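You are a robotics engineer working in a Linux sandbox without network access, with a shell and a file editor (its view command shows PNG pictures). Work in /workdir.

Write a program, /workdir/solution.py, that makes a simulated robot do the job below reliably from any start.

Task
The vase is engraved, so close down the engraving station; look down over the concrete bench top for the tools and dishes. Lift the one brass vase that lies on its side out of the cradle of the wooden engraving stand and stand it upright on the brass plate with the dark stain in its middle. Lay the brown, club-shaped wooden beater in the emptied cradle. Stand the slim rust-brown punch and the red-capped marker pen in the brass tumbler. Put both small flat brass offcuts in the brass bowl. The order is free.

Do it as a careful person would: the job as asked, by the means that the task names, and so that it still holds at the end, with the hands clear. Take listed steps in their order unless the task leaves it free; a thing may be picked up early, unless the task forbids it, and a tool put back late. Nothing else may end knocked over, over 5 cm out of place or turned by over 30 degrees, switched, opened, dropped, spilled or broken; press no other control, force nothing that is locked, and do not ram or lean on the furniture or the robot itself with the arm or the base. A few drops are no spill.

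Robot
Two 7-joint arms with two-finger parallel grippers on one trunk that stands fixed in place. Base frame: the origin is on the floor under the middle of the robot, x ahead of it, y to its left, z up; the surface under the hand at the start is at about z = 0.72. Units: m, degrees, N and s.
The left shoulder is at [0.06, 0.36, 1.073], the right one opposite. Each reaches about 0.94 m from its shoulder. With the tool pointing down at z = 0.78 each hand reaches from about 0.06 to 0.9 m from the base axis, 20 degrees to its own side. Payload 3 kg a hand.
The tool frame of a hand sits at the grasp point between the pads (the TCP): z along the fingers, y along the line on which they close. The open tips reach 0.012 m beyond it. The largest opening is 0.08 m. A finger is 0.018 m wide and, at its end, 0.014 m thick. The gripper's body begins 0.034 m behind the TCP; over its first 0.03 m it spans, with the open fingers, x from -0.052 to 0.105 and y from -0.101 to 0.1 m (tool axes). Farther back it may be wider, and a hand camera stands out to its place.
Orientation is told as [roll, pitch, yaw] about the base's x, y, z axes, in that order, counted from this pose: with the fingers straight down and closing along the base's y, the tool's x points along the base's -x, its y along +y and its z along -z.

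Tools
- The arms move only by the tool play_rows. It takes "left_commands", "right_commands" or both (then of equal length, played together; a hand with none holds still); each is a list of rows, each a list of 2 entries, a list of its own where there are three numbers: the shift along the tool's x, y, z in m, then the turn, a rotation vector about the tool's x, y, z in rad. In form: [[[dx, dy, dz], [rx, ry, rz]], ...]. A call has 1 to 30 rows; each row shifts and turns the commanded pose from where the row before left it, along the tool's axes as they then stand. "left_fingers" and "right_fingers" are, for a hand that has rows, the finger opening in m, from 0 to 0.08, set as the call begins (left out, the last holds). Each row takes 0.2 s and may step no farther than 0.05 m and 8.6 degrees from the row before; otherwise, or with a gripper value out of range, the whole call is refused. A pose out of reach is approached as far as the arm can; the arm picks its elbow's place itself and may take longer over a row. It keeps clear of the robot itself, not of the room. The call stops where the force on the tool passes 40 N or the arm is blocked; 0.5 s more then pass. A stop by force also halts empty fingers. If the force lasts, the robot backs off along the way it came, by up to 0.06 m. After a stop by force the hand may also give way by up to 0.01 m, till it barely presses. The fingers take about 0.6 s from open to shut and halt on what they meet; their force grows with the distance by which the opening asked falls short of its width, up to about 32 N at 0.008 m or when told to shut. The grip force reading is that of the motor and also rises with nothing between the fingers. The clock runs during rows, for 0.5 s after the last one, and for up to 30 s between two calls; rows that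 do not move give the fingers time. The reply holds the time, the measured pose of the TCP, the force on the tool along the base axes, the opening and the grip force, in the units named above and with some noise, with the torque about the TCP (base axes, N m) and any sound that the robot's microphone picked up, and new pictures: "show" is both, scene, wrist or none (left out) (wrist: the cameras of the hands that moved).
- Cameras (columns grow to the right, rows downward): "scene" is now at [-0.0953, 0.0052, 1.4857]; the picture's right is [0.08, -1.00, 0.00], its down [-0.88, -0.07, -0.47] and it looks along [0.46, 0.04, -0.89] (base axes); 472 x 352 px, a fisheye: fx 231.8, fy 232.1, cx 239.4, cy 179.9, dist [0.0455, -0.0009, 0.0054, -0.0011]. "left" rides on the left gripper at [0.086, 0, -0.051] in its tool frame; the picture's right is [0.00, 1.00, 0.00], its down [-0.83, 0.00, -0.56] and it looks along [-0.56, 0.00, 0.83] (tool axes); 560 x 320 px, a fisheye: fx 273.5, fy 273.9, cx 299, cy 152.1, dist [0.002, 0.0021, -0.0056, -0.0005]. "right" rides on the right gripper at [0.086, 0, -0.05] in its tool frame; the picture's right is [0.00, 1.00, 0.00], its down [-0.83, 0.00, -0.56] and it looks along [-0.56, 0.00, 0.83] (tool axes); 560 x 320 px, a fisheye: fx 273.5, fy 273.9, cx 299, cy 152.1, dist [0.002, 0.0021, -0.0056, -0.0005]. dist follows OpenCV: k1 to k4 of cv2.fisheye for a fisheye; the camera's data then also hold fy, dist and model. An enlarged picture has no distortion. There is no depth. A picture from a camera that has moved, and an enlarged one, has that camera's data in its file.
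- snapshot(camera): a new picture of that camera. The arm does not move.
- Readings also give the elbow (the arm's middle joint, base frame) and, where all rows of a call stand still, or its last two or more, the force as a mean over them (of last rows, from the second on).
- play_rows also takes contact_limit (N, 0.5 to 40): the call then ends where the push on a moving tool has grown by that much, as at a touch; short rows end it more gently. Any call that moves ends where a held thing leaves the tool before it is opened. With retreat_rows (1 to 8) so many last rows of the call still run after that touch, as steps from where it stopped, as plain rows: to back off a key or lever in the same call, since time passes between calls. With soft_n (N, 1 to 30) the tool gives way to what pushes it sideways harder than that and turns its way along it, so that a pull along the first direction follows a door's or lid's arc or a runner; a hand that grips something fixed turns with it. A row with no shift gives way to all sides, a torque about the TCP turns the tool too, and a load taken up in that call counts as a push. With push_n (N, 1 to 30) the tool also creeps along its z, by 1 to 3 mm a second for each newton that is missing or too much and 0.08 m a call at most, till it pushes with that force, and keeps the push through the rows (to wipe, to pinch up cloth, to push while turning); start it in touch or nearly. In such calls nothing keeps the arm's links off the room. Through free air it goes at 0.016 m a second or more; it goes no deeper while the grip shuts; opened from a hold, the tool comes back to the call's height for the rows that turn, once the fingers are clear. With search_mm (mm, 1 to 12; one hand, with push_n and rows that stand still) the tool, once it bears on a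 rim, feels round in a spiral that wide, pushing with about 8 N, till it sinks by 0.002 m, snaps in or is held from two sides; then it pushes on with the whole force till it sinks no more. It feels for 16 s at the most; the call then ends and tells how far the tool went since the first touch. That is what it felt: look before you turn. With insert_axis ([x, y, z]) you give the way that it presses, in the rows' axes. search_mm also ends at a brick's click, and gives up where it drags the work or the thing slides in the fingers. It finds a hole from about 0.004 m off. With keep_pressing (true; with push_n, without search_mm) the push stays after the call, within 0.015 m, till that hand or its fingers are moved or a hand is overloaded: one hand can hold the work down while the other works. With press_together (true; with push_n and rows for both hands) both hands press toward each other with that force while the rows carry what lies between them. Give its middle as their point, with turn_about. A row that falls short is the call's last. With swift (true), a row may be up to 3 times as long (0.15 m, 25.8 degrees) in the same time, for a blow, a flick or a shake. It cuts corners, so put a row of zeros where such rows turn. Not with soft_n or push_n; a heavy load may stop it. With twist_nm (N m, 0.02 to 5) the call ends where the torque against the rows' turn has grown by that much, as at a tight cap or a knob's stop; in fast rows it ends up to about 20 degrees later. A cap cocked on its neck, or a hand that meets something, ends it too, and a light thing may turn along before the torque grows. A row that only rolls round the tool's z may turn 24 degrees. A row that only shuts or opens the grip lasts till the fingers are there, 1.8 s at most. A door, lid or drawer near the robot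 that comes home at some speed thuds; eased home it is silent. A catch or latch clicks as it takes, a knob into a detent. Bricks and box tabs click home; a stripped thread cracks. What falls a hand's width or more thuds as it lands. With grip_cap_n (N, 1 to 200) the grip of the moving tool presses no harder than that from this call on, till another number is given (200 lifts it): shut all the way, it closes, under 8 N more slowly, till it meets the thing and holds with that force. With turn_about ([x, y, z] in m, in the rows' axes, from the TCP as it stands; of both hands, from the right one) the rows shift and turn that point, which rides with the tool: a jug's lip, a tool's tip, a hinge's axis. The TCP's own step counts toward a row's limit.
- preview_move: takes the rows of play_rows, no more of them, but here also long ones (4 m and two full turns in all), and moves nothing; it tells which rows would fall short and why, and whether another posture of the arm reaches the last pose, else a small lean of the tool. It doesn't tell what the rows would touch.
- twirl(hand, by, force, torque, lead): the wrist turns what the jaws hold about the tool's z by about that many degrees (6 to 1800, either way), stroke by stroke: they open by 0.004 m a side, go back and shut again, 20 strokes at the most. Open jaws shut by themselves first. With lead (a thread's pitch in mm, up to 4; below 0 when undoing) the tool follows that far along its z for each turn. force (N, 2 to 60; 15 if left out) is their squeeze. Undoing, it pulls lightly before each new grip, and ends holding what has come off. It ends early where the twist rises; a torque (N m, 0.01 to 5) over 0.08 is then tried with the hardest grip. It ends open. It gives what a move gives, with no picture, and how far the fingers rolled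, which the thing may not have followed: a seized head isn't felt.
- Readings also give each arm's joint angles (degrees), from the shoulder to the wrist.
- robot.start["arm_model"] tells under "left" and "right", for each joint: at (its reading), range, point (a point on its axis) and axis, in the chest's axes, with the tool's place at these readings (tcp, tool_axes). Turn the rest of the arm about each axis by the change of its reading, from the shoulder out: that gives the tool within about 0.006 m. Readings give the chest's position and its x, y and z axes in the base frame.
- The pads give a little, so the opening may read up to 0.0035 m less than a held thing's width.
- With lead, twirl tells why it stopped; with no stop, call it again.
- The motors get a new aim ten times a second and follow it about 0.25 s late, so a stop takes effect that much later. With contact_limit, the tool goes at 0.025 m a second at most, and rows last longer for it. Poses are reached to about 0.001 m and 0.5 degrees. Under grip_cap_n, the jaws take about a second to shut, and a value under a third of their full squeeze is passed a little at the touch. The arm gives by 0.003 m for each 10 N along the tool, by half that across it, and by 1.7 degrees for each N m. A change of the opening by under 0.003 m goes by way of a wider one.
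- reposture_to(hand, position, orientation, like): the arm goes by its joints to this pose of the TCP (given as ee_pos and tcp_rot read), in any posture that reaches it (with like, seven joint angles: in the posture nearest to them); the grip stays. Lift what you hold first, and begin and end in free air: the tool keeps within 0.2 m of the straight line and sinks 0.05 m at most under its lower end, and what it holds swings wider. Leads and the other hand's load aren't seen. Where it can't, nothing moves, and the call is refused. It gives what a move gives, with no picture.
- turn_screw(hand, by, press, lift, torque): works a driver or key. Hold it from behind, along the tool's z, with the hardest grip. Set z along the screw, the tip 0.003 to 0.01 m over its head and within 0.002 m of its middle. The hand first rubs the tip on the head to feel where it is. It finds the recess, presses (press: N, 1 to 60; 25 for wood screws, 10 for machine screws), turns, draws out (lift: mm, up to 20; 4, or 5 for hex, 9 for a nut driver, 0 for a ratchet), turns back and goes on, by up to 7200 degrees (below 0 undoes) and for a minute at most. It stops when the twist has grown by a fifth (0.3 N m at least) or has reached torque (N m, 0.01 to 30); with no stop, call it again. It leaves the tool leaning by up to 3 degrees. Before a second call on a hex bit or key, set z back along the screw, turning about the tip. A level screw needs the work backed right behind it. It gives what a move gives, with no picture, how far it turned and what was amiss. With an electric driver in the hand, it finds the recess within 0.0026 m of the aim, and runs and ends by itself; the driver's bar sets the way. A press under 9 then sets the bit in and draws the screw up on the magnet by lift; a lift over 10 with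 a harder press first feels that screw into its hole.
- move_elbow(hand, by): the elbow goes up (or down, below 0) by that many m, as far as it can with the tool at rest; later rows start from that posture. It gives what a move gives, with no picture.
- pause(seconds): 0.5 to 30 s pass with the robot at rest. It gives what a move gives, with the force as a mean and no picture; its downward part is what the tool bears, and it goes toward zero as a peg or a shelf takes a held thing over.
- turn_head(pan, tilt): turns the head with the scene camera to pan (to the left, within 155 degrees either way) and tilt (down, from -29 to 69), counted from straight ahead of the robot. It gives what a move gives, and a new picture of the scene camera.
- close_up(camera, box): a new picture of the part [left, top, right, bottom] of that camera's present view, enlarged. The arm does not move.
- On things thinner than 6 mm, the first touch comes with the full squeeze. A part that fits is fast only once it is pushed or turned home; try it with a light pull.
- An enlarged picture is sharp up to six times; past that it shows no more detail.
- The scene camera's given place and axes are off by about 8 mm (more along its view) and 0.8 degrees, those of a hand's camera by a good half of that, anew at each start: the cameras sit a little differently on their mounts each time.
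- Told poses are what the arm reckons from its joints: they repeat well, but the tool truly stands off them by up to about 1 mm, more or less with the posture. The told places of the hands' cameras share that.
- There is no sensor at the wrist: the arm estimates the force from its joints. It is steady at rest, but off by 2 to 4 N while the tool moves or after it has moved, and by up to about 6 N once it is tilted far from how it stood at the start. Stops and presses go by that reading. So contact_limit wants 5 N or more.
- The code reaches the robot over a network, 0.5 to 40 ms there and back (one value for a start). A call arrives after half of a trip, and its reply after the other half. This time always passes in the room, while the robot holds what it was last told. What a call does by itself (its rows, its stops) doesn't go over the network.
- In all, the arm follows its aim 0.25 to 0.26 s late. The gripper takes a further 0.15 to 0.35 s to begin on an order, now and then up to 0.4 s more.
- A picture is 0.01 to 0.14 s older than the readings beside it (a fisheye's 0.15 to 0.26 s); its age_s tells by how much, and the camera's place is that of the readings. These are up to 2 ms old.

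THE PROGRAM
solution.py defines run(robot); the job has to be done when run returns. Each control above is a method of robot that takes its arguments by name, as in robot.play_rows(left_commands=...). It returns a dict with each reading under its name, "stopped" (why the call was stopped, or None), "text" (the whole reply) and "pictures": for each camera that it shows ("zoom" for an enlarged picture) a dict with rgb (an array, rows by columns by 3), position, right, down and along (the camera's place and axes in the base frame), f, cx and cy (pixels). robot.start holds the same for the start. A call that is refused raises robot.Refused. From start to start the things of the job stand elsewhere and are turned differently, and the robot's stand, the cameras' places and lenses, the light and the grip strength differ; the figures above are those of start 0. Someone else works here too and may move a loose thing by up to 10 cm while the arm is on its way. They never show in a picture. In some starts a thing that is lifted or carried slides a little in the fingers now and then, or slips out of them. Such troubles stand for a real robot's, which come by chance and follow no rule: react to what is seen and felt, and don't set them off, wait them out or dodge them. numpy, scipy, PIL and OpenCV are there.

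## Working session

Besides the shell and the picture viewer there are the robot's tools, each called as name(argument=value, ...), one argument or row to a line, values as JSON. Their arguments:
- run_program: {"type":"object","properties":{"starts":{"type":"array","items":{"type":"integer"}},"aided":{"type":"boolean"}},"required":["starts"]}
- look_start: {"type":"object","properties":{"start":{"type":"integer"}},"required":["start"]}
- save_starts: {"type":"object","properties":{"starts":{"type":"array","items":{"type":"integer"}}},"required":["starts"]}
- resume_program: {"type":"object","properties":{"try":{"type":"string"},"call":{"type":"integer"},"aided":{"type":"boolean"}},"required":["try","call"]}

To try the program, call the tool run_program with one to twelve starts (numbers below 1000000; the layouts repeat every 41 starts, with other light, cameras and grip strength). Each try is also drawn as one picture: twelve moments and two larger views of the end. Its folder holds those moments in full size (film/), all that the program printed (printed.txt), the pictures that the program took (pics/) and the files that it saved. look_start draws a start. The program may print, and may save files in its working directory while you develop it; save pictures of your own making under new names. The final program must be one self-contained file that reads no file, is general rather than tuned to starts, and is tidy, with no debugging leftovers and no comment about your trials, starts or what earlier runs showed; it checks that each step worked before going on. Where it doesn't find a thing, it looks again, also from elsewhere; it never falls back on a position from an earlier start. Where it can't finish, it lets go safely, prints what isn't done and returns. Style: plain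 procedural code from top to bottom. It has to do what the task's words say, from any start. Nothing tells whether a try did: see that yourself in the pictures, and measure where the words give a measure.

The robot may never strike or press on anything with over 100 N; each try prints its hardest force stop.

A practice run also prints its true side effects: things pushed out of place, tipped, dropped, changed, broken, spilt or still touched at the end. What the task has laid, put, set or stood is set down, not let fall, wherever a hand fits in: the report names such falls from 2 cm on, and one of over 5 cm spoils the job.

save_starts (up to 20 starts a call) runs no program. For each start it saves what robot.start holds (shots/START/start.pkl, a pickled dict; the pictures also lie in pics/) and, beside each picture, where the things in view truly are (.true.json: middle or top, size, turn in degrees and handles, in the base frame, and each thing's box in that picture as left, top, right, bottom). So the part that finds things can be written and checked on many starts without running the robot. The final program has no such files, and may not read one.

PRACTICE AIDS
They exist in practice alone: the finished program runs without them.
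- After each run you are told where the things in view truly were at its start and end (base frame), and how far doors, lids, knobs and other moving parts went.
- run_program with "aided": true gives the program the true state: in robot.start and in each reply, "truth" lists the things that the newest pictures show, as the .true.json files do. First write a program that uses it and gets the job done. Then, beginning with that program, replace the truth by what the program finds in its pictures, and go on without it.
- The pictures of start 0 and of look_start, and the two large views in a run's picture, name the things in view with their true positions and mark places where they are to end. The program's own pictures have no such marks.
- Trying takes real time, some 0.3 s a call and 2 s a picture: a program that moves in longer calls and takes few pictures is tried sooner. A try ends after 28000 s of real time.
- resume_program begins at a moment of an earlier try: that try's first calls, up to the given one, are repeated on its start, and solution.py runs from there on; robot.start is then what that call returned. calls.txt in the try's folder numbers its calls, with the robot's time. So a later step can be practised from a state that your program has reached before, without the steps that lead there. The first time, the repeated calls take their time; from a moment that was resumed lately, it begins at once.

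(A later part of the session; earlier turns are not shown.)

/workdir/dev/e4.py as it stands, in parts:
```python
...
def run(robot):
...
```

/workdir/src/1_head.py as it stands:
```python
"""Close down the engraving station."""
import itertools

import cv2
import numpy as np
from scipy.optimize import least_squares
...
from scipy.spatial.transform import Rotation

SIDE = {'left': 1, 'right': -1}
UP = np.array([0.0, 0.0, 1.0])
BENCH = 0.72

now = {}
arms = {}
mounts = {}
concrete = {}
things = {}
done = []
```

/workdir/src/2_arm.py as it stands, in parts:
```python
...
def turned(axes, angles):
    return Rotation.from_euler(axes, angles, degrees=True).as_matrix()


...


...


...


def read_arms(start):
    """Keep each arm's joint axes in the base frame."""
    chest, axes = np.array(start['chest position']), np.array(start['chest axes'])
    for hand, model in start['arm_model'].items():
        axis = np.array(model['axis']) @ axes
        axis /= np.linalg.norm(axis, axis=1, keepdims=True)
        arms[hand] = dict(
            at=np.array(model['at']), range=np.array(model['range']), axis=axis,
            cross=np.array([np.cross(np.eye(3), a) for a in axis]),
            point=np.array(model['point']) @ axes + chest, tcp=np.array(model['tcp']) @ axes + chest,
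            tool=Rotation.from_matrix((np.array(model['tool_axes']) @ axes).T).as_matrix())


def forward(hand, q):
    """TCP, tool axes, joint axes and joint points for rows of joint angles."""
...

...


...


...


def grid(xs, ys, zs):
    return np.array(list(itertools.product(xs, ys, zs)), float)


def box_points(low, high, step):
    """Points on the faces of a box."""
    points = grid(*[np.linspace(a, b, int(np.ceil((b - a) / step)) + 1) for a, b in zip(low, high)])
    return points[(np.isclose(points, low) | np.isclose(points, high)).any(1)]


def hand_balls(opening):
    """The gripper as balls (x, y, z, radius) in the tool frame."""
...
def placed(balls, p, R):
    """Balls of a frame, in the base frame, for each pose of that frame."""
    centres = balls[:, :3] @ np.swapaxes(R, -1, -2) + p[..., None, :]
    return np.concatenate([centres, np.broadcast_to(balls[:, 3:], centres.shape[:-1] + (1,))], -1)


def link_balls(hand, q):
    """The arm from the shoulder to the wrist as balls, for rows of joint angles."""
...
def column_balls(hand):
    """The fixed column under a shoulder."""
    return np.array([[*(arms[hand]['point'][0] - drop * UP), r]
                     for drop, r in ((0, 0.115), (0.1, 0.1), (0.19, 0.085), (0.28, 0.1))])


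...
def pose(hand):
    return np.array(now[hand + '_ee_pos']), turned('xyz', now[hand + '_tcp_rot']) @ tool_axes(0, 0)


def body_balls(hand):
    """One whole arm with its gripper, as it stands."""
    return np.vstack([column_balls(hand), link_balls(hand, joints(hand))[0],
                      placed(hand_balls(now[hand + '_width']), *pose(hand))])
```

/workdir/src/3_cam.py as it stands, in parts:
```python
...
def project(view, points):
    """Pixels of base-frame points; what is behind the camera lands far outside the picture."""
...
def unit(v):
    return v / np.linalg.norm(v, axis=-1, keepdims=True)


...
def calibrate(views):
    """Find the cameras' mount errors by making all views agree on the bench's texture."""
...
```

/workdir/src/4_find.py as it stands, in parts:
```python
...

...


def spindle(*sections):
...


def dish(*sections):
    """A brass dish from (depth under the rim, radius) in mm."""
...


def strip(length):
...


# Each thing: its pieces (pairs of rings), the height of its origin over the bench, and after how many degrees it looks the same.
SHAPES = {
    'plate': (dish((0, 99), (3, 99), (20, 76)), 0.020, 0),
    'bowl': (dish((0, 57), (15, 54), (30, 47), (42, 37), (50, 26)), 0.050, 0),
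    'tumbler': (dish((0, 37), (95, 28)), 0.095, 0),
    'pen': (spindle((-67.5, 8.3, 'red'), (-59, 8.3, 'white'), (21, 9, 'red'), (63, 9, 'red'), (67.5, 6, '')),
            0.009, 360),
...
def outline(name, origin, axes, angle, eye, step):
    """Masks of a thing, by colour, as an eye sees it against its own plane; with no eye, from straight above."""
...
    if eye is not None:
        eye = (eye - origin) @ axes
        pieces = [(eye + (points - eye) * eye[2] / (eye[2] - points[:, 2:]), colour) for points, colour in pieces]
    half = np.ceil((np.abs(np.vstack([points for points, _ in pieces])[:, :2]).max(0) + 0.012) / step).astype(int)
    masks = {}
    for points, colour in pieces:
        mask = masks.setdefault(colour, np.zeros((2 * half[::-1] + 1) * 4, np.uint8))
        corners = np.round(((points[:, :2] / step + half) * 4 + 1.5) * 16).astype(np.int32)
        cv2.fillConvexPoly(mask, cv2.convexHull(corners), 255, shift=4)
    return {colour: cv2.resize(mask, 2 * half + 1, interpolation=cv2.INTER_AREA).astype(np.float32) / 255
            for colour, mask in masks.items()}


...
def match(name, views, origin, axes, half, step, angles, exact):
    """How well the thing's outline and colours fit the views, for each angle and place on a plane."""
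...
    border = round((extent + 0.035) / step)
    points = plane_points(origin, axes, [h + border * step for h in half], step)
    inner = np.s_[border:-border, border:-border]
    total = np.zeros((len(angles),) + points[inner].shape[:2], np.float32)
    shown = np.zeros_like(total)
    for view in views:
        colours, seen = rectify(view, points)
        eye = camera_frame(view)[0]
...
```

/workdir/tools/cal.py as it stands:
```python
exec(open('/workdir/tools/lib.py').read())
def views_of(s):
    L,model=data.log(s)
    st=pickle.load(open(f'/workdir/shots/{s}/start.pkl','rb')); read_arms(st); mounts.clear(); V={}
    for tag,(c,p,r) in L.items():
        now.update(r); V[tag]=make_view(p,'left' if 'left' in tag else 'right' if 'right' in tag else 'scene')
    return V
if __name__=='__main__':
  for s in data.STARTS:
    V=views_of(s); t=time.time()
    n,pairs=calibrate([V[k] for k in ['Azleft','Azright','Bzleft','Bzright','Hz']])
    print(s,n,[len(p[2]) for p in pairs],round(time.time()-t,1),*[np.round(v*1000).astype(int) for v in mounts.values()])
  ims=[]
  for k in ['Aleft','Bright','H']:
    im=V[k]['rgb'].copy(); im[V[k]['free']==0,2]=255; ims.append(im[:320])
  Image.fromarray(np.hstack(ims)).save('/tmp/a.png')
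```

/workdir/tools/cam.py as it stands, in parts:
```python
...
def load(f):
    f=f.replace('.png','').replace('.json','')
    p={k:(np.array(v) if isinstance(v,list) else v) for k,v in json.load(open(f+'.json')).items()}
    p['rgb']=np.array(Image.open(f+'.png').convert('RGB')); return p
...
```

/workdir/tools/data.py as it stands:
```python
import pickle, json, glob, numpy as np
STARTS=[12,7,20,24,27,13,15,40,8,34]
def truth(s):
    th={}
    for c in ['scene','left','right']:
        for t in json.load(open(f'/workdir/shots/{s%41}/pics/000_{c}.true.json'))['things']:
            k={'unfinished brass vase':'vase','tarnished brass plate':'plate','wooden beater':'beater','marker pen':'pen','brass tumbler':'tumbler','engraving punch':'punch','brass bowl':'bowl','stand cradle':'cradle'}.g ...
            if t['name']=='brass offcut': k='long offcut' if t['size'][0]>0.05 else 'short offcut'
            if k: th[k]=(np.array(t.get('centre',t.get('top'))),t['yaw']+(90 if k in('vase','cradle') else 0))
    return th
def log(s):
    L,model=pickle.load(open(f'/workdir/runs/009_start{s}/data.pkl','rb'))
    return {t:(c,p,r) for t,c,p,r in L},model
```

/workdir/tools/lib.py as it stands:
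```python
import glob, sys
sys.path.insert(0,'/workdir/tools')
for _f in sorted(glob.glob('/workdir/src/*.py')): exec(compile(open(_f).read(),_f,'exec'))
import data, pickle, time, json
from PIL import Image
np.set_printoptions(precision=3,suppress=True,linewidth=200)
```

View /tmp/a.png

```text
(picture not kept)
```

```bash
cd /workdir; python3 - <<'E'
import re
s=open('src/2_arm.py').read()
a=s.index('def tool_axes'); b=s.index('def read_arms')
s=s[:a]+'''def tool_axes(yaw, pitch):
    """Tool axes as columns, with the closing line level. Pitch turns about that line and lifts the camera."""
    angles = np.stack(np.broadcast_arrays(yaw, pitch + 180.0), -1)
    return turned('ZY', angles.reshape(-1, 2)).reshape(angles.shape[:-1] + (3, 3))


def frames(poses):
    """TCP and tool axes of poses, each given as (x, y, z, yaw, pitch)."""
    return poses[..., :3], tool_axes(poses[..., 3], poses[..., 4])


def wrap(angle, period=360):
    return (angle + period / 2) % period - period / 2


'''+s[b:]
s=s.replace("tool_axes(0, 0, 0)","tool_axes(0, 0)")
a=s.index('def grid')
s=s[:a]+'''def nudge(hand, q, p, R, urge):
    """The least step of the joints toward poses, plus what of the urge leaves the tool still; and the miss before it."""
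    tcp, tool, axes, points = forward(hand, q)
    miss = np.c_[p - tcp, 0.25 * Rotation.from_matrix(R @ np.swapaxes(tool, 1, 2)).as_rotvec()]
    effect = np.concatenate([np.cross(axes, tcp[:, None] - points), 0.25 * axes], 2)
    rest = miss - np.einsum('nji,nj->ni', effect, urge)
    pull = np.linalg.solve(np.swapaxes(effect, 1, 2) @ effect + 1e-4 * np.eye(6), rest[..., None])
    step = np.degrees(urge + (effect @ pull)[..., 0])
    step /= np.maximum(np.abs(step).max(1, keepdims=True) / 20, 1)
    return np.clip(q + step, *arms[hand]['range'].T), np.linalg.norm(miss, axis=1)


def solve(hand, poses, swivel):
    """Joint angles for poses, starting with the elbow swung aside by the swivel; and how far each misses."""
    x, y, _ = (poses[:, :3] - arms[hand]['point'][1]).T
    bearing = np.degrees(np.arctan2(y, x))
    q = np.tile([0.0, 25, 0, 100, 0, 70, 0], (len(poses), 1))
    q[:, 0], q[:, 2] = swivel - SIDE[hand] * bearing, -swivel
    q[:, 6] = wrap(SIDE[hand] * (poses[:, 3] - bearing) + 45) - 45
    low, high = arms[hand]['range'].T
    for gain in [0.1] * 18 + [0] * 4:
        q, miss = nudge(hand, q, *frames(poses), -gain * ((2 * q - low - high) / (high - low)) ** 5)
    return q, miss


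def follow(hand, q, paths):
    """The joint angles that the arm takes along paths of poses when it is moved by rows; and its worst miss."""
    course, worst = [], 0
    for poses in np.swapaxes(paths, 0, 1):
        for _ in range(3):
            q, miss = nudge(hand, q, *frames(poses), 0 * q)
        course.append(q)
        worst = np.maximum(worst, miss)
    return np.stack(course, 1), worst


'''+s[a:]
open('src/2_arm.py','w').write(s)

s=open('src/4_find.py').read()
a=s.index('def spindle'); b=s.index('# Each thing')
s=s[:a]+'''def circle(count):
    around = np.linspace(0, 2 * np.pi, count, endpoint=False)
    return np.c_[np.cos(around), np.sin(around)]


def spindle(*sections):
    """A round thing along its x axis, from (x, radius, colour up to the next section) in mm."""
    rings = np.array([np.c_[np.full(24, x), r * circle(24)] for x, r, _ in sections]) / 1000
    return [(rings[i:i + 2], sections[i][2]) for i in range(len(rings) - 1)]


def dish(*sections):
    """A brass dish from (depth under the rim, radius) in mm."""
    rings = np.array([np.c_[r * circle(64), np.full(64, -depth)] for depth, r in sections]) / 1000
    return [(rings[i:i + 2], 'brass') for i in range(len(rings) - 1)]


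def strip(length):
    return [(grid([-length / 2, length / 2], [-0.008, 0.008], [-0.006, 0.002]).reshape(2, 4, 3), 'brass')]


'''+s[b:]
s=s.replace("# Each thing: its pieces,","# Each thing: its pieces (pairs of rings),")
s=s.replace("pieces = [(points @ turned('z', angle).T, colour) for points, colour in SHAPES[name][0]]","pieces = [(np.vstack(rings) @ turned('z', angle).T, colour) for rings, colour in SHAPES[name][0]]")
s=s.replace("extent = max(np.abs(points[:, :2]).max() for points, _ in SHAPES[name][0])","extent = max(np.abs(rings[..., :2]).max() for rings, _ in SHAPES[name][0])")
open('src/4_find.py','w').write(s)
s=open('src/1_head.py').read()
s=s.replace("from scipy.spatial.transform","from scipy.spatial import cKDTree\nfrom scipy.spatial.transform").replace("concrete = {}\n","concrete = {}\nthings = {}\ndone = []\n")
open('src/1_head.py','w').write(s)
E
cat > src/5_plan.py <<'E'


# ------------------------------------------------------------------ planning

# What stays where it is, as boxes: x and y from the cradle's middle along the stand's sides, z from the floor.
FIXTURES = [
    ((-0.228, -0.135, 0.935), (0.24, 0.13, 1.005)),   # the stand's board
    ((-0.165, -0.105, 1.0), (0.22, 0.11, 1.03)),      # its rails
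    ((-0.145, -0.095, 0.72), (0.2, 0.09, 0.94)),      # its leg
    ((-0.165, -0.125, 0.72), (0.2, 0.12, 0.755)),     # its foot
    ((-0.48, 0.31, 0.72), (-0.2, 0.44, 0.77)),        # the slipper
    ((-0.41, 0.47, 0.72), (0.05, 0.62, 1.09)),        # the finished vases
    ((-0.52, 0.6, 0.72), (0.05, 0.86, 1.13)),
]
CRADLE_SKEW = 13

# For each thing: the opening to come with, the width when held, the least height to come down from at its goal,
# and the ways to grip it: (from, to along its axis in mm; least, most lean of the fingers toward +x; extra cost).
OFFCUT = (0.036, 0.016, 0.065, [(-8, 8, -5, 5, 0), (-16, 16, -30, 30, 1)])
GRIPS = {
    'long offcut': OFFCUT,
    'short offcut': OFFCUT,
    'punch': (0.03, 0.010, 0.115, [(-49, -45, 15, 30, 0), (-50, -42, 5, 42, 0.5), (22, 28, -42, -10, 3)]),
    'pen': (0.04, 0.018, 0.14, [(-56, -48, 15, 35, 0), (48, 54, -35, -15, 0), (-58, -44, 5, 45, 0.5),
                                (44, 56, -45, -5, 0.5)]),
    'vase': (0.06, 0.033, 0.045, [(-42, -42, 28, 28, 0)]),
    'beater': (0.06, 0.034, 0.07, [(-35, 15, -28, 28, 0), (-65, 45, -30, 30, 1)]),
}
GOALS = {'long offcut': 'bowl', 'short offcut': 'bowl', 'punch': 'tumbler', 'pen': 'tumbler', 'vase': 'plate',
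         'beater': 'cradle'}
NO_WAY = 20

dice = np.random.default_rng(0)


def rings_of(name):
    """A thing's surface as rings of points, a few millimetres apart."""
    return np.vstack([np.linspace(a, b, int(np.linalg.norm(a[0] - b[0]) / 0.005) + 2) for (a, b), _ in SHAPES[name][0]])


def heading(name):
    x, y, _ = things[name][1][:, 0]
    return np.degrees(np.arctan2(y, x))


def surroundings(hand, but=None):
    """A search tree over the surfaces of all that this arm has to keep clear of."""
    stand = turned('z', heading('cradle') - CRADLE_SKEW)
    clouds = [box_points(*box, 0.012) @ stand.T + things['cradle'][0] * [1, 1, 0] for box in FIXTURES]
    clouds += [np.vstack(rings_of(name)) @ axes.T + centre
               for name, (centre, axes) in things.items() if name in SHAPES and name != but]
    head = np.c_[grid([-0.12], [0], np.arange(0.8, 1.55, 0.07)), np.full(11, 0.08)]
    balls = np.vstack([head, column_balls(hand)] + [body_balls(other) for other in SIDE if other != hand])
    shell = unit(box_points([-1, -1, -1], [1, 1, 1], 0.7))
    return cKDTree(np.vstack(clouds + list(balls[:, None, :3] + balls[:, None, 3:] * shell)))


def strain(share):
    """The cost of having only this share of the room that is wanted."""
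    return 1 / np.clip(share, 0.01, 1) - 1


def crowding(tree, balls, tcp):
    """The cost of sets of balls for coming near to anything; the farther from the TCP, the more room they want."""
    reach = np.linalg.norm(balls[..., :3] - tcp[..., None, :], axis=-1)
    wanted = np.minimum(0.006 + 0.18 * reach, 0.04)
    gap = tree.query(balls[..., :3], distance_upper_bound=balls[..., 3].max() + 0.04)[0]
    gap = np.minimum(gap, np.where(reach < 0.05, 1, balls[..., 2] - BENCH)) - balls[..., 3]
    return strain((gap / wanted).min(-1))


def hand_cost(tree, poses, opening):
    return crowding(tree, placed(hand_balls(opening), *frames(poses)), poses[..., :3])


def joint_cost(hand, q):
    """The cost of joint angles for being near their limits or the arm's full stretch."""
    low, high = arms[hand]['range'].T
    return strain(np.minimum(np.minimum(q - low, high - q).min(-1) / 25, (q[..., 3] - 29) / 18))


def arm_cost(tree, hand, q):
    rows = q.reshape(-1, 7)
    return crowding(tree, link_balls(hand, rows)[:, 2:], forward(hand, rows)[0]).reshape(q.shape[:-1])


def held(holds, poses):
    """Centre and axes of a thing in the hand. A hold is its centre's x and z and its pitch, in the tool's frame."""
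    p, R = frames(poses)
    centre = p + holds[..., :1] * R[..., 0] + holds[..., 1:2] * R[..., 2]
    return centre, tool_axes(poses[..., 3], poses[..., 4] + holds[..., 2] - 90)


def load_cost(tree, name, holds, poses):
    rings = rings_of(name)[::3]
    middles = rings.mean(1)
    balls = np.c_[middles, np.linalg.norm(rings[:, 0] - middles, axis=1)]
    return crowding(tree, placed(balls, *held(holds, poses)), poses[..., :3])


def cheapest(count, cost, *arrays):
    """The rows of least cost, without the hopeless ones."""
    order = np.argsort(cost, kind='stable')[:count]
    return [array[order[cost[order] < NO_WAY]] for array in (cost, *arrays)]


def raised(poses, height):
    return poses + np.multiply.outer(height, [0, 0, 1, 0, 0])


def backed(poses, distance):
    """Poses drawn back along the fingers."""
    return np.concatenate([poses[..., :3] - distance * frames(poses)[1][..., 2], poses[..., 3:]], -1)


def grip_poses(name, along, lean, side):
    """Poses that grip a lying thing, and their holds; side is 1 with the camera over its +x end, else -1."""
    centre, axes = things[name]
    p = centre + np.multiply.outer(along, axes[:, 0])
    tips = 0.012 * np.cos(np.radians(lean)) + 0.009 * np.abs(np.sin(np.radians(lean)))
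    p[:, 2] = np.maximum(p[:, 2] + 0.004, centre[2] - SHAPES[name][1] + 0.0012 + tips)
    poses = np.c_[p, heading(name) + 90 * (1 + side), side * lean]
    offset = np.einsum('ni,nij->nj', centre - p, frames(poses)[1])
    return poses, np.c_[offset[:, ::2], side * (90 - lean)]


def goal_poses(name, holds, yaw):
    """Poses that set a held thing down at its goal; the yaw is kept as far as the goal lets it."""
    centre, axes = things[GOALS[name]]
    ahead = np.c_[np.cos(np.radians(yaw)), np.sin(np.radians(yaw)), 0 * yaw]
    sense = np.sign(holds[:, 0] * np.sin(np.radians(holds[:, 2])) + holds[:, 1] * np.cos(np.radians(holds[:, 2])))
    end = sense * SHAPES[name][0][-1][0][1, 0, 0]
    upright = wrap(90 * (1 - sense) - holds[:, 2])
    if name == 'vase':
        pitch, point = upright, centre * [1, 1, 0] + (BENCH + 0.004) * UP
    elif name == 'punch':
        toward_hand = np.sign(upright)
        pitch = upright - 10 * toward_hand
        point = centre * [1, 1, 0] + (BENCH + 0.008) * UP + 0.011 * toward_hand[:, None] * ahead
    elif name == 'pen':
        aside = unit((centre - things['punch'][0]) * [1, 1, 0]) if 'punch' in done else np.zeros(3)
        pitch = upright + 7 * ahead @ -aside
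        point = centre * [1, 1, 0] + (BENCH + 0.008) * UP + 0.008 * aside
    elif name == 'beater':
        yaw = yaw + wrap(heading('cradle') - yaw, 180)
        outward = np.sign(np.cos(np.radians(yaw - heading('cradle'))))
        pitch, end = wrap(90 - holds[:, 2], 180) + 7 * outward, 0 * end
        point = centre * [1, 1, 0] + 1.053 * UP
    else:
        pitch, end = 0 * yaw, 0 * end
        pile = sum(GOALS[other] == 'bowl' for other in done)
        height = 0.017 + 0.008 * pile + 0.027 * np.abs(np.cos(np.radians(holds[:, 2])))
        point = centre * [1, 1, 0] + np.multiply.outer(BENCH + height, UP)
    poses = np.c_[np.zeros((len(yaw), 3)), yaw, pitch]
    middle, axes = held(holds, poses)
    poses[:, :3] = point - middle - end[:, None] * axes[..., 0]
    return poses


def between(corners, counts):
    """Poses along straight lines through the corners, so many on each line."""
    return np.concatenate([np.linspace(corners[:, i], corners[:, i + 1], count + 1, axis=1)[:, 1:]
                           for i, count in enumerate(counts)], 1)


def plan_carry(name, hand, cost, q, starts, holds, least_lift):
    """The best way to the goal from any of the starts, as (cost, which start, corners of the way), or None."""
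    opening, width, drop, _ = GRIPS[name]
    tree = surroundings(hand, but=name)
    count = 3000
    which = np.arange(count) % len(q)
    bold = np.linspace(0, 1, count) ** 0.5
    goals = goal_poses(name, holds[which], starts[which, 3] + bold * dice.uniform(-260, 260, count))
    cost = cost[which] + hand_cost(tree, goals, width + 0.014) + hand_cost(tree, backed(goals, 0.07), width + 0.014)
    tops = raised(starts[which], least_lift + bold * dice.uniform(0, 0.14, count))
    hovers = raised(goals, drop + bold * dice.uniform(0, 0.1, count))
    middles = (tops + hovers) / 2
    middles += bold[:, None] * dice.uniform([-0.16, -0.12, -0.02, -25, -20], [0.1, 0.12, 0.14, 25, 20], (count, 5))
    ways = np.stack([starts[which], tops, middles, hovers, goals, backed(goals, 0.07)], 1)
    cost += (np.abs(np.diff(ways, axis=1)) @ [1, 1, 2, 0.002, 0.002]).sum(1)
    cost += hand_cost(tree, hovers, width) + load_cost(tree, name, holds[which], hovers)
    cost, which, ways = cheapest(1200, cost, which, ways)
    if not len(cost):
        return None
    paths = between(ways, (3, 12, 12, 4, 2))
    course, miss = follow(hand, q[which], paths)
    cost += joint_cost(hand, course).max(1) + strain(22 / np.abs(np.diff(course, axis=1)).max((1, 2)).clip(1))
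    cost += NO_WAY * (miss > 0.002) + load_cost(tree, name, holds[which, None], paths[:, 2:27]).max(1)
    cost, which, ways, paths, course = cheapest(150, cost, which, ways, paths, course)
    if not len(cost):
        return None
    cost += arm_cost(tree, hand, course).max(1) + hand_cost(tree, paths[:, :30], width).max(1)
    best = cost.argmin()
    return (cost[best], which[best], ways[best]) if cost[best] < NO_WAY else None


def plan_job(name):
    """The best way to take a thing so that it can be set down: (cost, hand, joints to look from, grip), or None."""
    opening, _, _, ways = GRIPS[name]
    count = 1500
    ways = np.array(ways)[np.arange(count) % len(ways)].T
    side = np.ones(count) if name == 'vase' else dice.choice([-1.0, 1.0], count)
    grips = np.c_[dice.uniform(*ways[:2]) / 1000, dice.uniform(*ways[2:4]), side]
    poses, holds = grip_poses(name, *grips.T)
    plans = []
    for hand in SIDE:
        tree = surroundings(hand, but=name)
        cost = ways[4] + NO_WAY * (name == 'beater') * (poses[:, 4] < -18)
        cost += np.max([hand_cost(tree, raised(poses, height), opening) for height in (0, 0.05, 0.1)], 0)
        q, miss = solve(hand, poses, dice.uniform(-60, 60, count))
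        cost += NO_WAY * (miss > 0.001) + joint_cost(hand, q) + arm_cost(tree, hand, q)
        cost, q, index = cheapest(300, cost + dice.uniform(0, 0.3, count), q, np.arange(count))
        carry = len(cost) and plan_carry(name, hand, cost, q, poses[index], holds[index], 0.06)
        if carry:
            plans.append((carry[0], hand, q[carry[1]], grips[index[carry[1]]], carry[2]))
    return min(plans, key=lambda plan: plan[0], default=None)
E
cat > tools/plan1.py <<'E'
exec(open('/workdir/tools/lib.py').read())
L,_=data.log(12)
def setup(s):
    st=pickle.load(open(f'/workdir/shots/{s}/start.pkl','rb')); read_arms(st); now.update(L['H'][2]); things.clear(); done.clear()
    for n,(c,a) in data.truth(s).items():
        c=c.copy()
        if n in SHAPES and n!='vase': c[2]=BENCH+SHAPES[n][1]
        things[n]=(c,turned('z',a))
def finish(n,plan):
    c,hand,q,g,way=plan
    hold=grip_poses(n,*g[:,None])[1][0]
    things[n]=held(hold,way[4]); done.append(n)
if __name__=='__main__':
  order=sys.argv[2].split(',') if len(sys.argv)>2 else ['long offcut','short offcut','punch','pen','vase','beater']
  for s in eval(sys.argv[1]):
    setup(s); out=[]; t=time.time()
    for n in order:
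        p=plan_job(n)
        if p is None: out.append(n[:4]+' NONE'); continue
        out.append('%s %.1f %s %3.0f %3.0f %2.0f'%(n[:4],p[0],p[1][0],p[3][0]*1000,p[3][1],p[3][2]))
        finish(n,p)
    print(s,' | '.join(out),round(time.time()-t),flush=True)
E
OMP_NUM_THREADS=1 timeout 550 python3 tools/plan1.py "[0,12,7]"
```

```text
Traceback (most recent call last):
  File "/workdir/tools/plan1.py", line 18, in <module>
    p=plan_job(n)
  File "/workdir/src/5_plan.py", line 209, in plan_job
    cost += np.max([hand_cost(tree, raised(poses, height), opening) for height in (0, 0.05, 0.1)], 0)
numpy._core._exceptions._UFuncOutputCastingError: Cannot cast ufunc 'add' output from dtype('float64') to dtype('int64') with casting rule 'same_kind'
```

```bash
cd /workdir; sed -i 's/ways = np.array(ways)\[/ways = np.array(ways, float)[/' src/5_plan.py; OMP_NUM_THREADS=1 timeout 550 python3 tools/plan1.py "[0,12,7]"
```

```text
0 long 1.4 l  -7   4  1 | shor 1.5 l   1  -1  1 | punc NONE | pen 3.1 r  52 -11 -1 | vase 2.7 l -42  28  1 | beat NONE 102
12 long 1.8 l  -6  17  1 | shor 1.4 l   1   1  1 | punc 2.1 r -46  42  1 | pen 1.6 r  51 -27 -1 | vase 8.0 l -42  28  1 | beat NONE 103
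7 long 8.9 r  -7  -2  1 | shor 9.1 r  -8   4  1 | punc 1.5 r -49  29  1 | pen 1.5 r -54  18 -1 | vase 1.7 r -42  28  1 | beat 5.7 l  13  -6  1 117
```

```bash
cd /workdir; cat > /tmp/p.py <<'E'
import sys; sys.argv=['x','[]']
exec(open('/workdir/tools/plan1.py').read())
setup(0)
import cProfile,pstats
cProfile.run("plan_job('pen')",'/tmp/prof')
pstats.Stats('/tmp/prof').sort_stats('tottime').print_stats(8)
print(len(hand_balls(0.04)), surroundings('left').n)
E
OMP_NUM_THREADS=1 python3 /tmp/p.py | tail -18
```

```text
         72994 function calls (72986 primitive calls) in 12.433 seconds

   Ordered by: internal time
   List reduced from 195 to 8 due to restriction <8>

   ncalls  tottime  percall  cumtime  percall filename:lineno(function)
       15   10.773    0.718   10.958    0.731 /workdir/src/5_plan.py:63(crowding)
      152    0.393    0.003    0.434    0.003 /workdir/src/2_arm.py:37(forward)
      171    0.222    0.001    0.224    0.001 /workdir/src/2_arm.py:5(turned)
      143    0.213    0.001    0.815    0.006 /workdir/src/2_arm.py:51(nudge)
       15    0.170    0.011    0.171    0.011 /workdir/src/2_arm.py:111(placed)
     1383    0.160    0.000    0.160    0.000 {method 'reduce' of 'numpy.ufunc' objects}


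192 41186
```

```bash
cd /workdir; python3 - <<'E'
s=open('src/5_plan.py').read()
s=s.replace('''    """A search tree over the surfaces of all that this arm has to keep clear of."""''','''    """The surfaces of all that this arm has to keep clear of: a search tree and a coarse map of distances."""''')
s=s.replace('''    return cKDTree(np.vstack(clouds + list(balls[:, None, :3] + balls[:, None, 3:] * shell)))
''','''    cloud = np.vstack(clouds + list(balls[:, None, :3] + balls[:, None, 3:] * shell))
    empty = np.ones(ROOM_CELLS, bool)
    empty[cells_of(cloud)] = False
    return cKDTree(cloud, balanced_tree=False, compact_nodes=False), distance_transform_edt(empty, CELL)


def cells_of(points):
    return tuple(np.moveaxis(np.clip(((points - ROOM_CORNER) / CELL).astype(int), 0, ROOM_CELLS - 1), -1, 0))
''')
s=s.replace('''    gap = tree.query(balls[..., :3], distance_upper_bound=balls[..., 3].max() + 0.04)[0]
    gap = np.minimum(gap, np.where(reach < 0.05, 1, balls[..., 2] - BENCH)) - balls[..., 3]
    return strain((gap / wanted).min(-1))
''','''    tree, coarse = room
    gap = coarse[cells_of(balls[..., :3])]
    near = gap - balls[..., 3] < np.minimum(wanted, 0.02) + CELL
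    gap[near] = tree.query(balls[near][:, :3])[0]
    gap = np.minimum(gap, np.where(reach < 0.05, 1, balls[..., 2] - BENCH)) - balls[..., 3]
    return strain((gap / wanted).min(-1))
''')
s=s.replace("def crowding(tree,","def crowding(room,").replace("cost(tree,","cost(room,").replace("crowding(tree,","crowding(room,").replace("tree = surroundings","room = surroundings")
s=s.replace("CRADLE_SKEW = 13\n","CRADLE_SKEW = 13\nCELL, ROOM_CORNER, ROOM_CELLS = 0.0125, np.array([-0.35, -1.0, 0.7]), np.array([120, 176, 72])\n")
open('src/5_plan.py','w').write(s)
s=open('src/1_head.py').read()
s=s.replace("from scipy.optimize","from scipy.ndimage import distance_transform_edt\nfrom scipy.optimize")
open('src/1_head.py','w').write(s)
E
OMP_NUM_THREADS=1 python3 /tmp/p.py | tail -18
```

```text
Wed Dec 23 15:10:48 2026    /tmp/prof

         73648 function calls (73640 primitive calls) in 3.196 seconds

   Ordered by: internal time
   List reduced from 206 to 8 due to restriction <8>

   ncalls  tottime  percall  cumtime  percall filename:lineno(function)
       15    0.846    0.056    1.153    0.077 /workdir/src/5_plan.py:71(crowding)
      152    0.431    0.003    0.483    0.003 /workdir/src/2_arm.py:37(forward)
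        3    0.327    0.109    0.327    0.109 {built-in method scipy.ndimage._nd_image.euclidean_feature_transform}
      143    0.231    0.002    0.897    0.006 /workdir/src/2_arm.py:51(nudge)
      171    0.220    0.001    0.223    0.001 /workdir/src/2_arm.py:5(turned)
     1371    0.165    0.000    0.165    0.000 {method 'reduce' of 'numpy.ufunc' objects}
       15    0.125    0.008    0.127    0.008 /workdir/src/2_arm.py:111(placed)
      886    0.115    0.000    0.115    0.000 {method 'astype' of 'numpy.ndarray' objects}

Traceback (most recent call last):
  File "/tmp/p.py", line 7, in <module>
    print(len(hand_balls(0.04)), surroundings('left').n)
                                 ^^^^^^^^^^^^^^^^^^^^^^
AttributeError: 'tuple' object has no attribute 'n'
```

```bash
cd /workdir; cat > tools/plan2.py <<'E'
import sys; A=sys.argv[:]; sys.argv=['x','[]']
exec(open('/workdir/tools/plan1.py').read().split("if __name__")[0])
_c=cheapest
def cheapest(count,cost,*a):
    print('   stage',len(cost),'ok',(cost<NO_WAY).sum(),'min %.1f'%cost.min()); return _c(count,cost,*a)
for job in A[1:]:
    s,n=job.split(':'); setup(int(s)); print(job,{k:np.round(v[0][:2],2).tolist()+[round(heading(k))] for k,v in things.items()})
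    if n=='beater': 
        things['vase']=(things['plate'][0]*[1,1,0]+[0,0,0.875],turned('y',90))
    p=plan_job(n)
    if p: print(p[0],p[1],p[2],p[3]); print(p[4])
E
OMP_NUM_THREADS=1 python3 tools/plan2.py 0:punch 0:beater 12:beater "7:long offcut" 12:vase
cat > /tmp/o.py <<'E'
exec(open('/workdir/tools/cal.py').read().split("if __name__")[0])
s=12; V=views_of(s); T=data.truth(s); calibrate([V[k] for k in ['Azleft','Azright','Bzleft','Bzright','Hz']])
ims=[]
for k in ['Aleft','Bleft','Bright','H']:
    v=V[k]; im=cv2.resize(v['rgb'],None,fx=1.7,fy=1.7)
    for lo,hi in FIXTURES:
        P=box_points(lo,hi,0.01); P=P[((np.isclose(P,lo)|np.isclose(P,hi)).sum(1)>1)]+T['cradle'][0]*[1,1,0]
        for u in project(v,P): cv2.circle(im,tuple(((u+.5)*1.7).astype(int).tolist()),1,(0,255,0),-1)
    ims.append(cv2.copyMakeBorder(im,0,600-im.shape[0],0,952-im.shape[1],0))
Image.fromarray(np.vstack([np.hstack(ims[:2]),np.hstack(ims[2:])])).save('/tmp/a.png')
E
python3 /tmp/o.py
```

```text
0:punch {'vase': [0.83, 0.16, 13], 'plate': [0.48, -0.04, 80], 'beater': [0.48, 0.34, 0], 'cradle': [0.83, 0.16, 13], 'pen': [0.33, 0.26, 152], 'tumbler': [0.46, 0.2, 91], 'punch': [0.34, 0.11, -91], 'short offcut': [0.33, -0.06, 61], 'bowl': [0.3, -0.32, -10], 'long offcut': [0.48, -0.23, 175]}
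   stage 1500 ok 300 min 3.0
   stage 3000 ok 0 min 103.3
   stage 1500 ok 368 min 3.0
   stage 3000 ok 0 min 103.1
0:beater {'vase': [0.83, 0.16, 13], 'plate': [0.48, -0.04, 80], 'beater': [0.48, 0.34, 0], 'cradle': [0.83, 0.16, 13], 'pen': [0.33, 0.26, 152], 'tumbler': [0.46, 0.2, 91], 'punch': [0.34, 0.11, -91], 'short offcut': [0.33, -0.06, 61], 'bowl': [0.3, -0.32, -10], 'long offcut': [0.48, -0.23, 175]}
   stage 1500 ok 322 min 1.8
   stage 3000 ok 3000 min 3.5
   stage 1200 ok 1 min 11.3
   stage 1500 ok 97 min 1.3
   stage 3000 ok 2958 min 3.0
   stage 1200 ok 0 min 122.2
12.492410627573364 left [ 10.169  27.019  -8.431 161.815  -9.425 -20.137  12.206] [-0.055 11.296 -1.   ]
[[  0.425   0.34    0.74    0.    -11.296]
 [  0.425   0.34    0.934   0.    -11.296]
 [  0.559   0.332   1.118 -11.229 -14.597]
 [  0.774   0.148   1.156  13.     -4.296]
 [  0.774   0.148   1.064  13.     -4.296]
 [  0.769   0.147   1.133  13.     -4.296]]
12:beater {'vase': [0.83, 0.16, 13], 'plate': [0.52, -0.07, -90], 'beater': [0.57, 0.39, 177], 'cradle': [0.83, 0.16, 13], 'pen': [0.46, 0.28, 162], 'tumbler': [0.28, 0.11, -83], 'punch': [0.34, 0.11, -91], 'short offcut': [0.29, -0.13, 122], 'bowl': [0.33, -0.28, 100], 'long offcut': [0.47, -0.32, 17]}
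   stage 1500 ok 281 min 4.4
   stage 3000 ok 2918 min 6.0
   stage 1200 ok 0 min 125.2
   stage 1500 ok 0 min 26.2
7:long offcut {'vase': [0.78, 0.11, 13], 'plate': [0.47, -0.12, -90], 'beater': [0.45, 0.32, -170], 'cradle': [0.78, 0.11, 13], 'pen': [0.26, 0.19, 49], 'tumbler': [0.37, 0.05, -18], 'punch': [0.29, 0.06, -91], 'short offcut': [0.45, -0.28, -43], 'bowl': [0.35, -0.48, -58], 'long offcut': [0.43, -0.35, 103]}
   stage 1500 ok 573 min 0.1
   stage 3000 ok 3000 min 1.4
   stage 1200 ok 0 min 120.4
   stage 1500 ok 1454 min 0.1
   stage 3000 ok 3000 min 1.4
   stage 1200 ok 125 min 5.3
9.154249767366768 right [ -4.128  25.036   0.384 155.243 -18.365  -0.212  91.58 ] [-0.007  0.235  1.   ]
[[  0.434  -0.356   0.733 283.      0.235]
 [  0.434  -0.356   0.798 283.      0.235]
 [  0.408  -0.448   0.824 309.606  -0.848]
 [  0.356  -0.487   0.812 329.539   0.   ]
 [  0.356  -0.487   0.744 329.539   0.   ]
 [  0.356  -0.487   0.814 329.539   0.   ]]
12:vase {'vase': [0.83, 0.16, 13], 'plate': [0.52, -0.07, -90], 'beater': [0.57, 0.39, 177], 'cradle': [0.83, 0.16, 13], 'pen': [0.46, 0.28, 162], 'tumbler': [0.28, 0.11, -83], 'punch': [0.34, 0.11, -91], 'short offcut': [0.29, -0.13, 122], 'bowl': [0.33, -0.28, 100], 'long offcut': [0.47, -0.32, 17]}
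   stage 1500 ok 1500 min 0.0
   stage 3000 ok 1913 min 1.5
   stage 1200 ok 4 min 1.9
   stage 1500 ok 0 min 22.6
```

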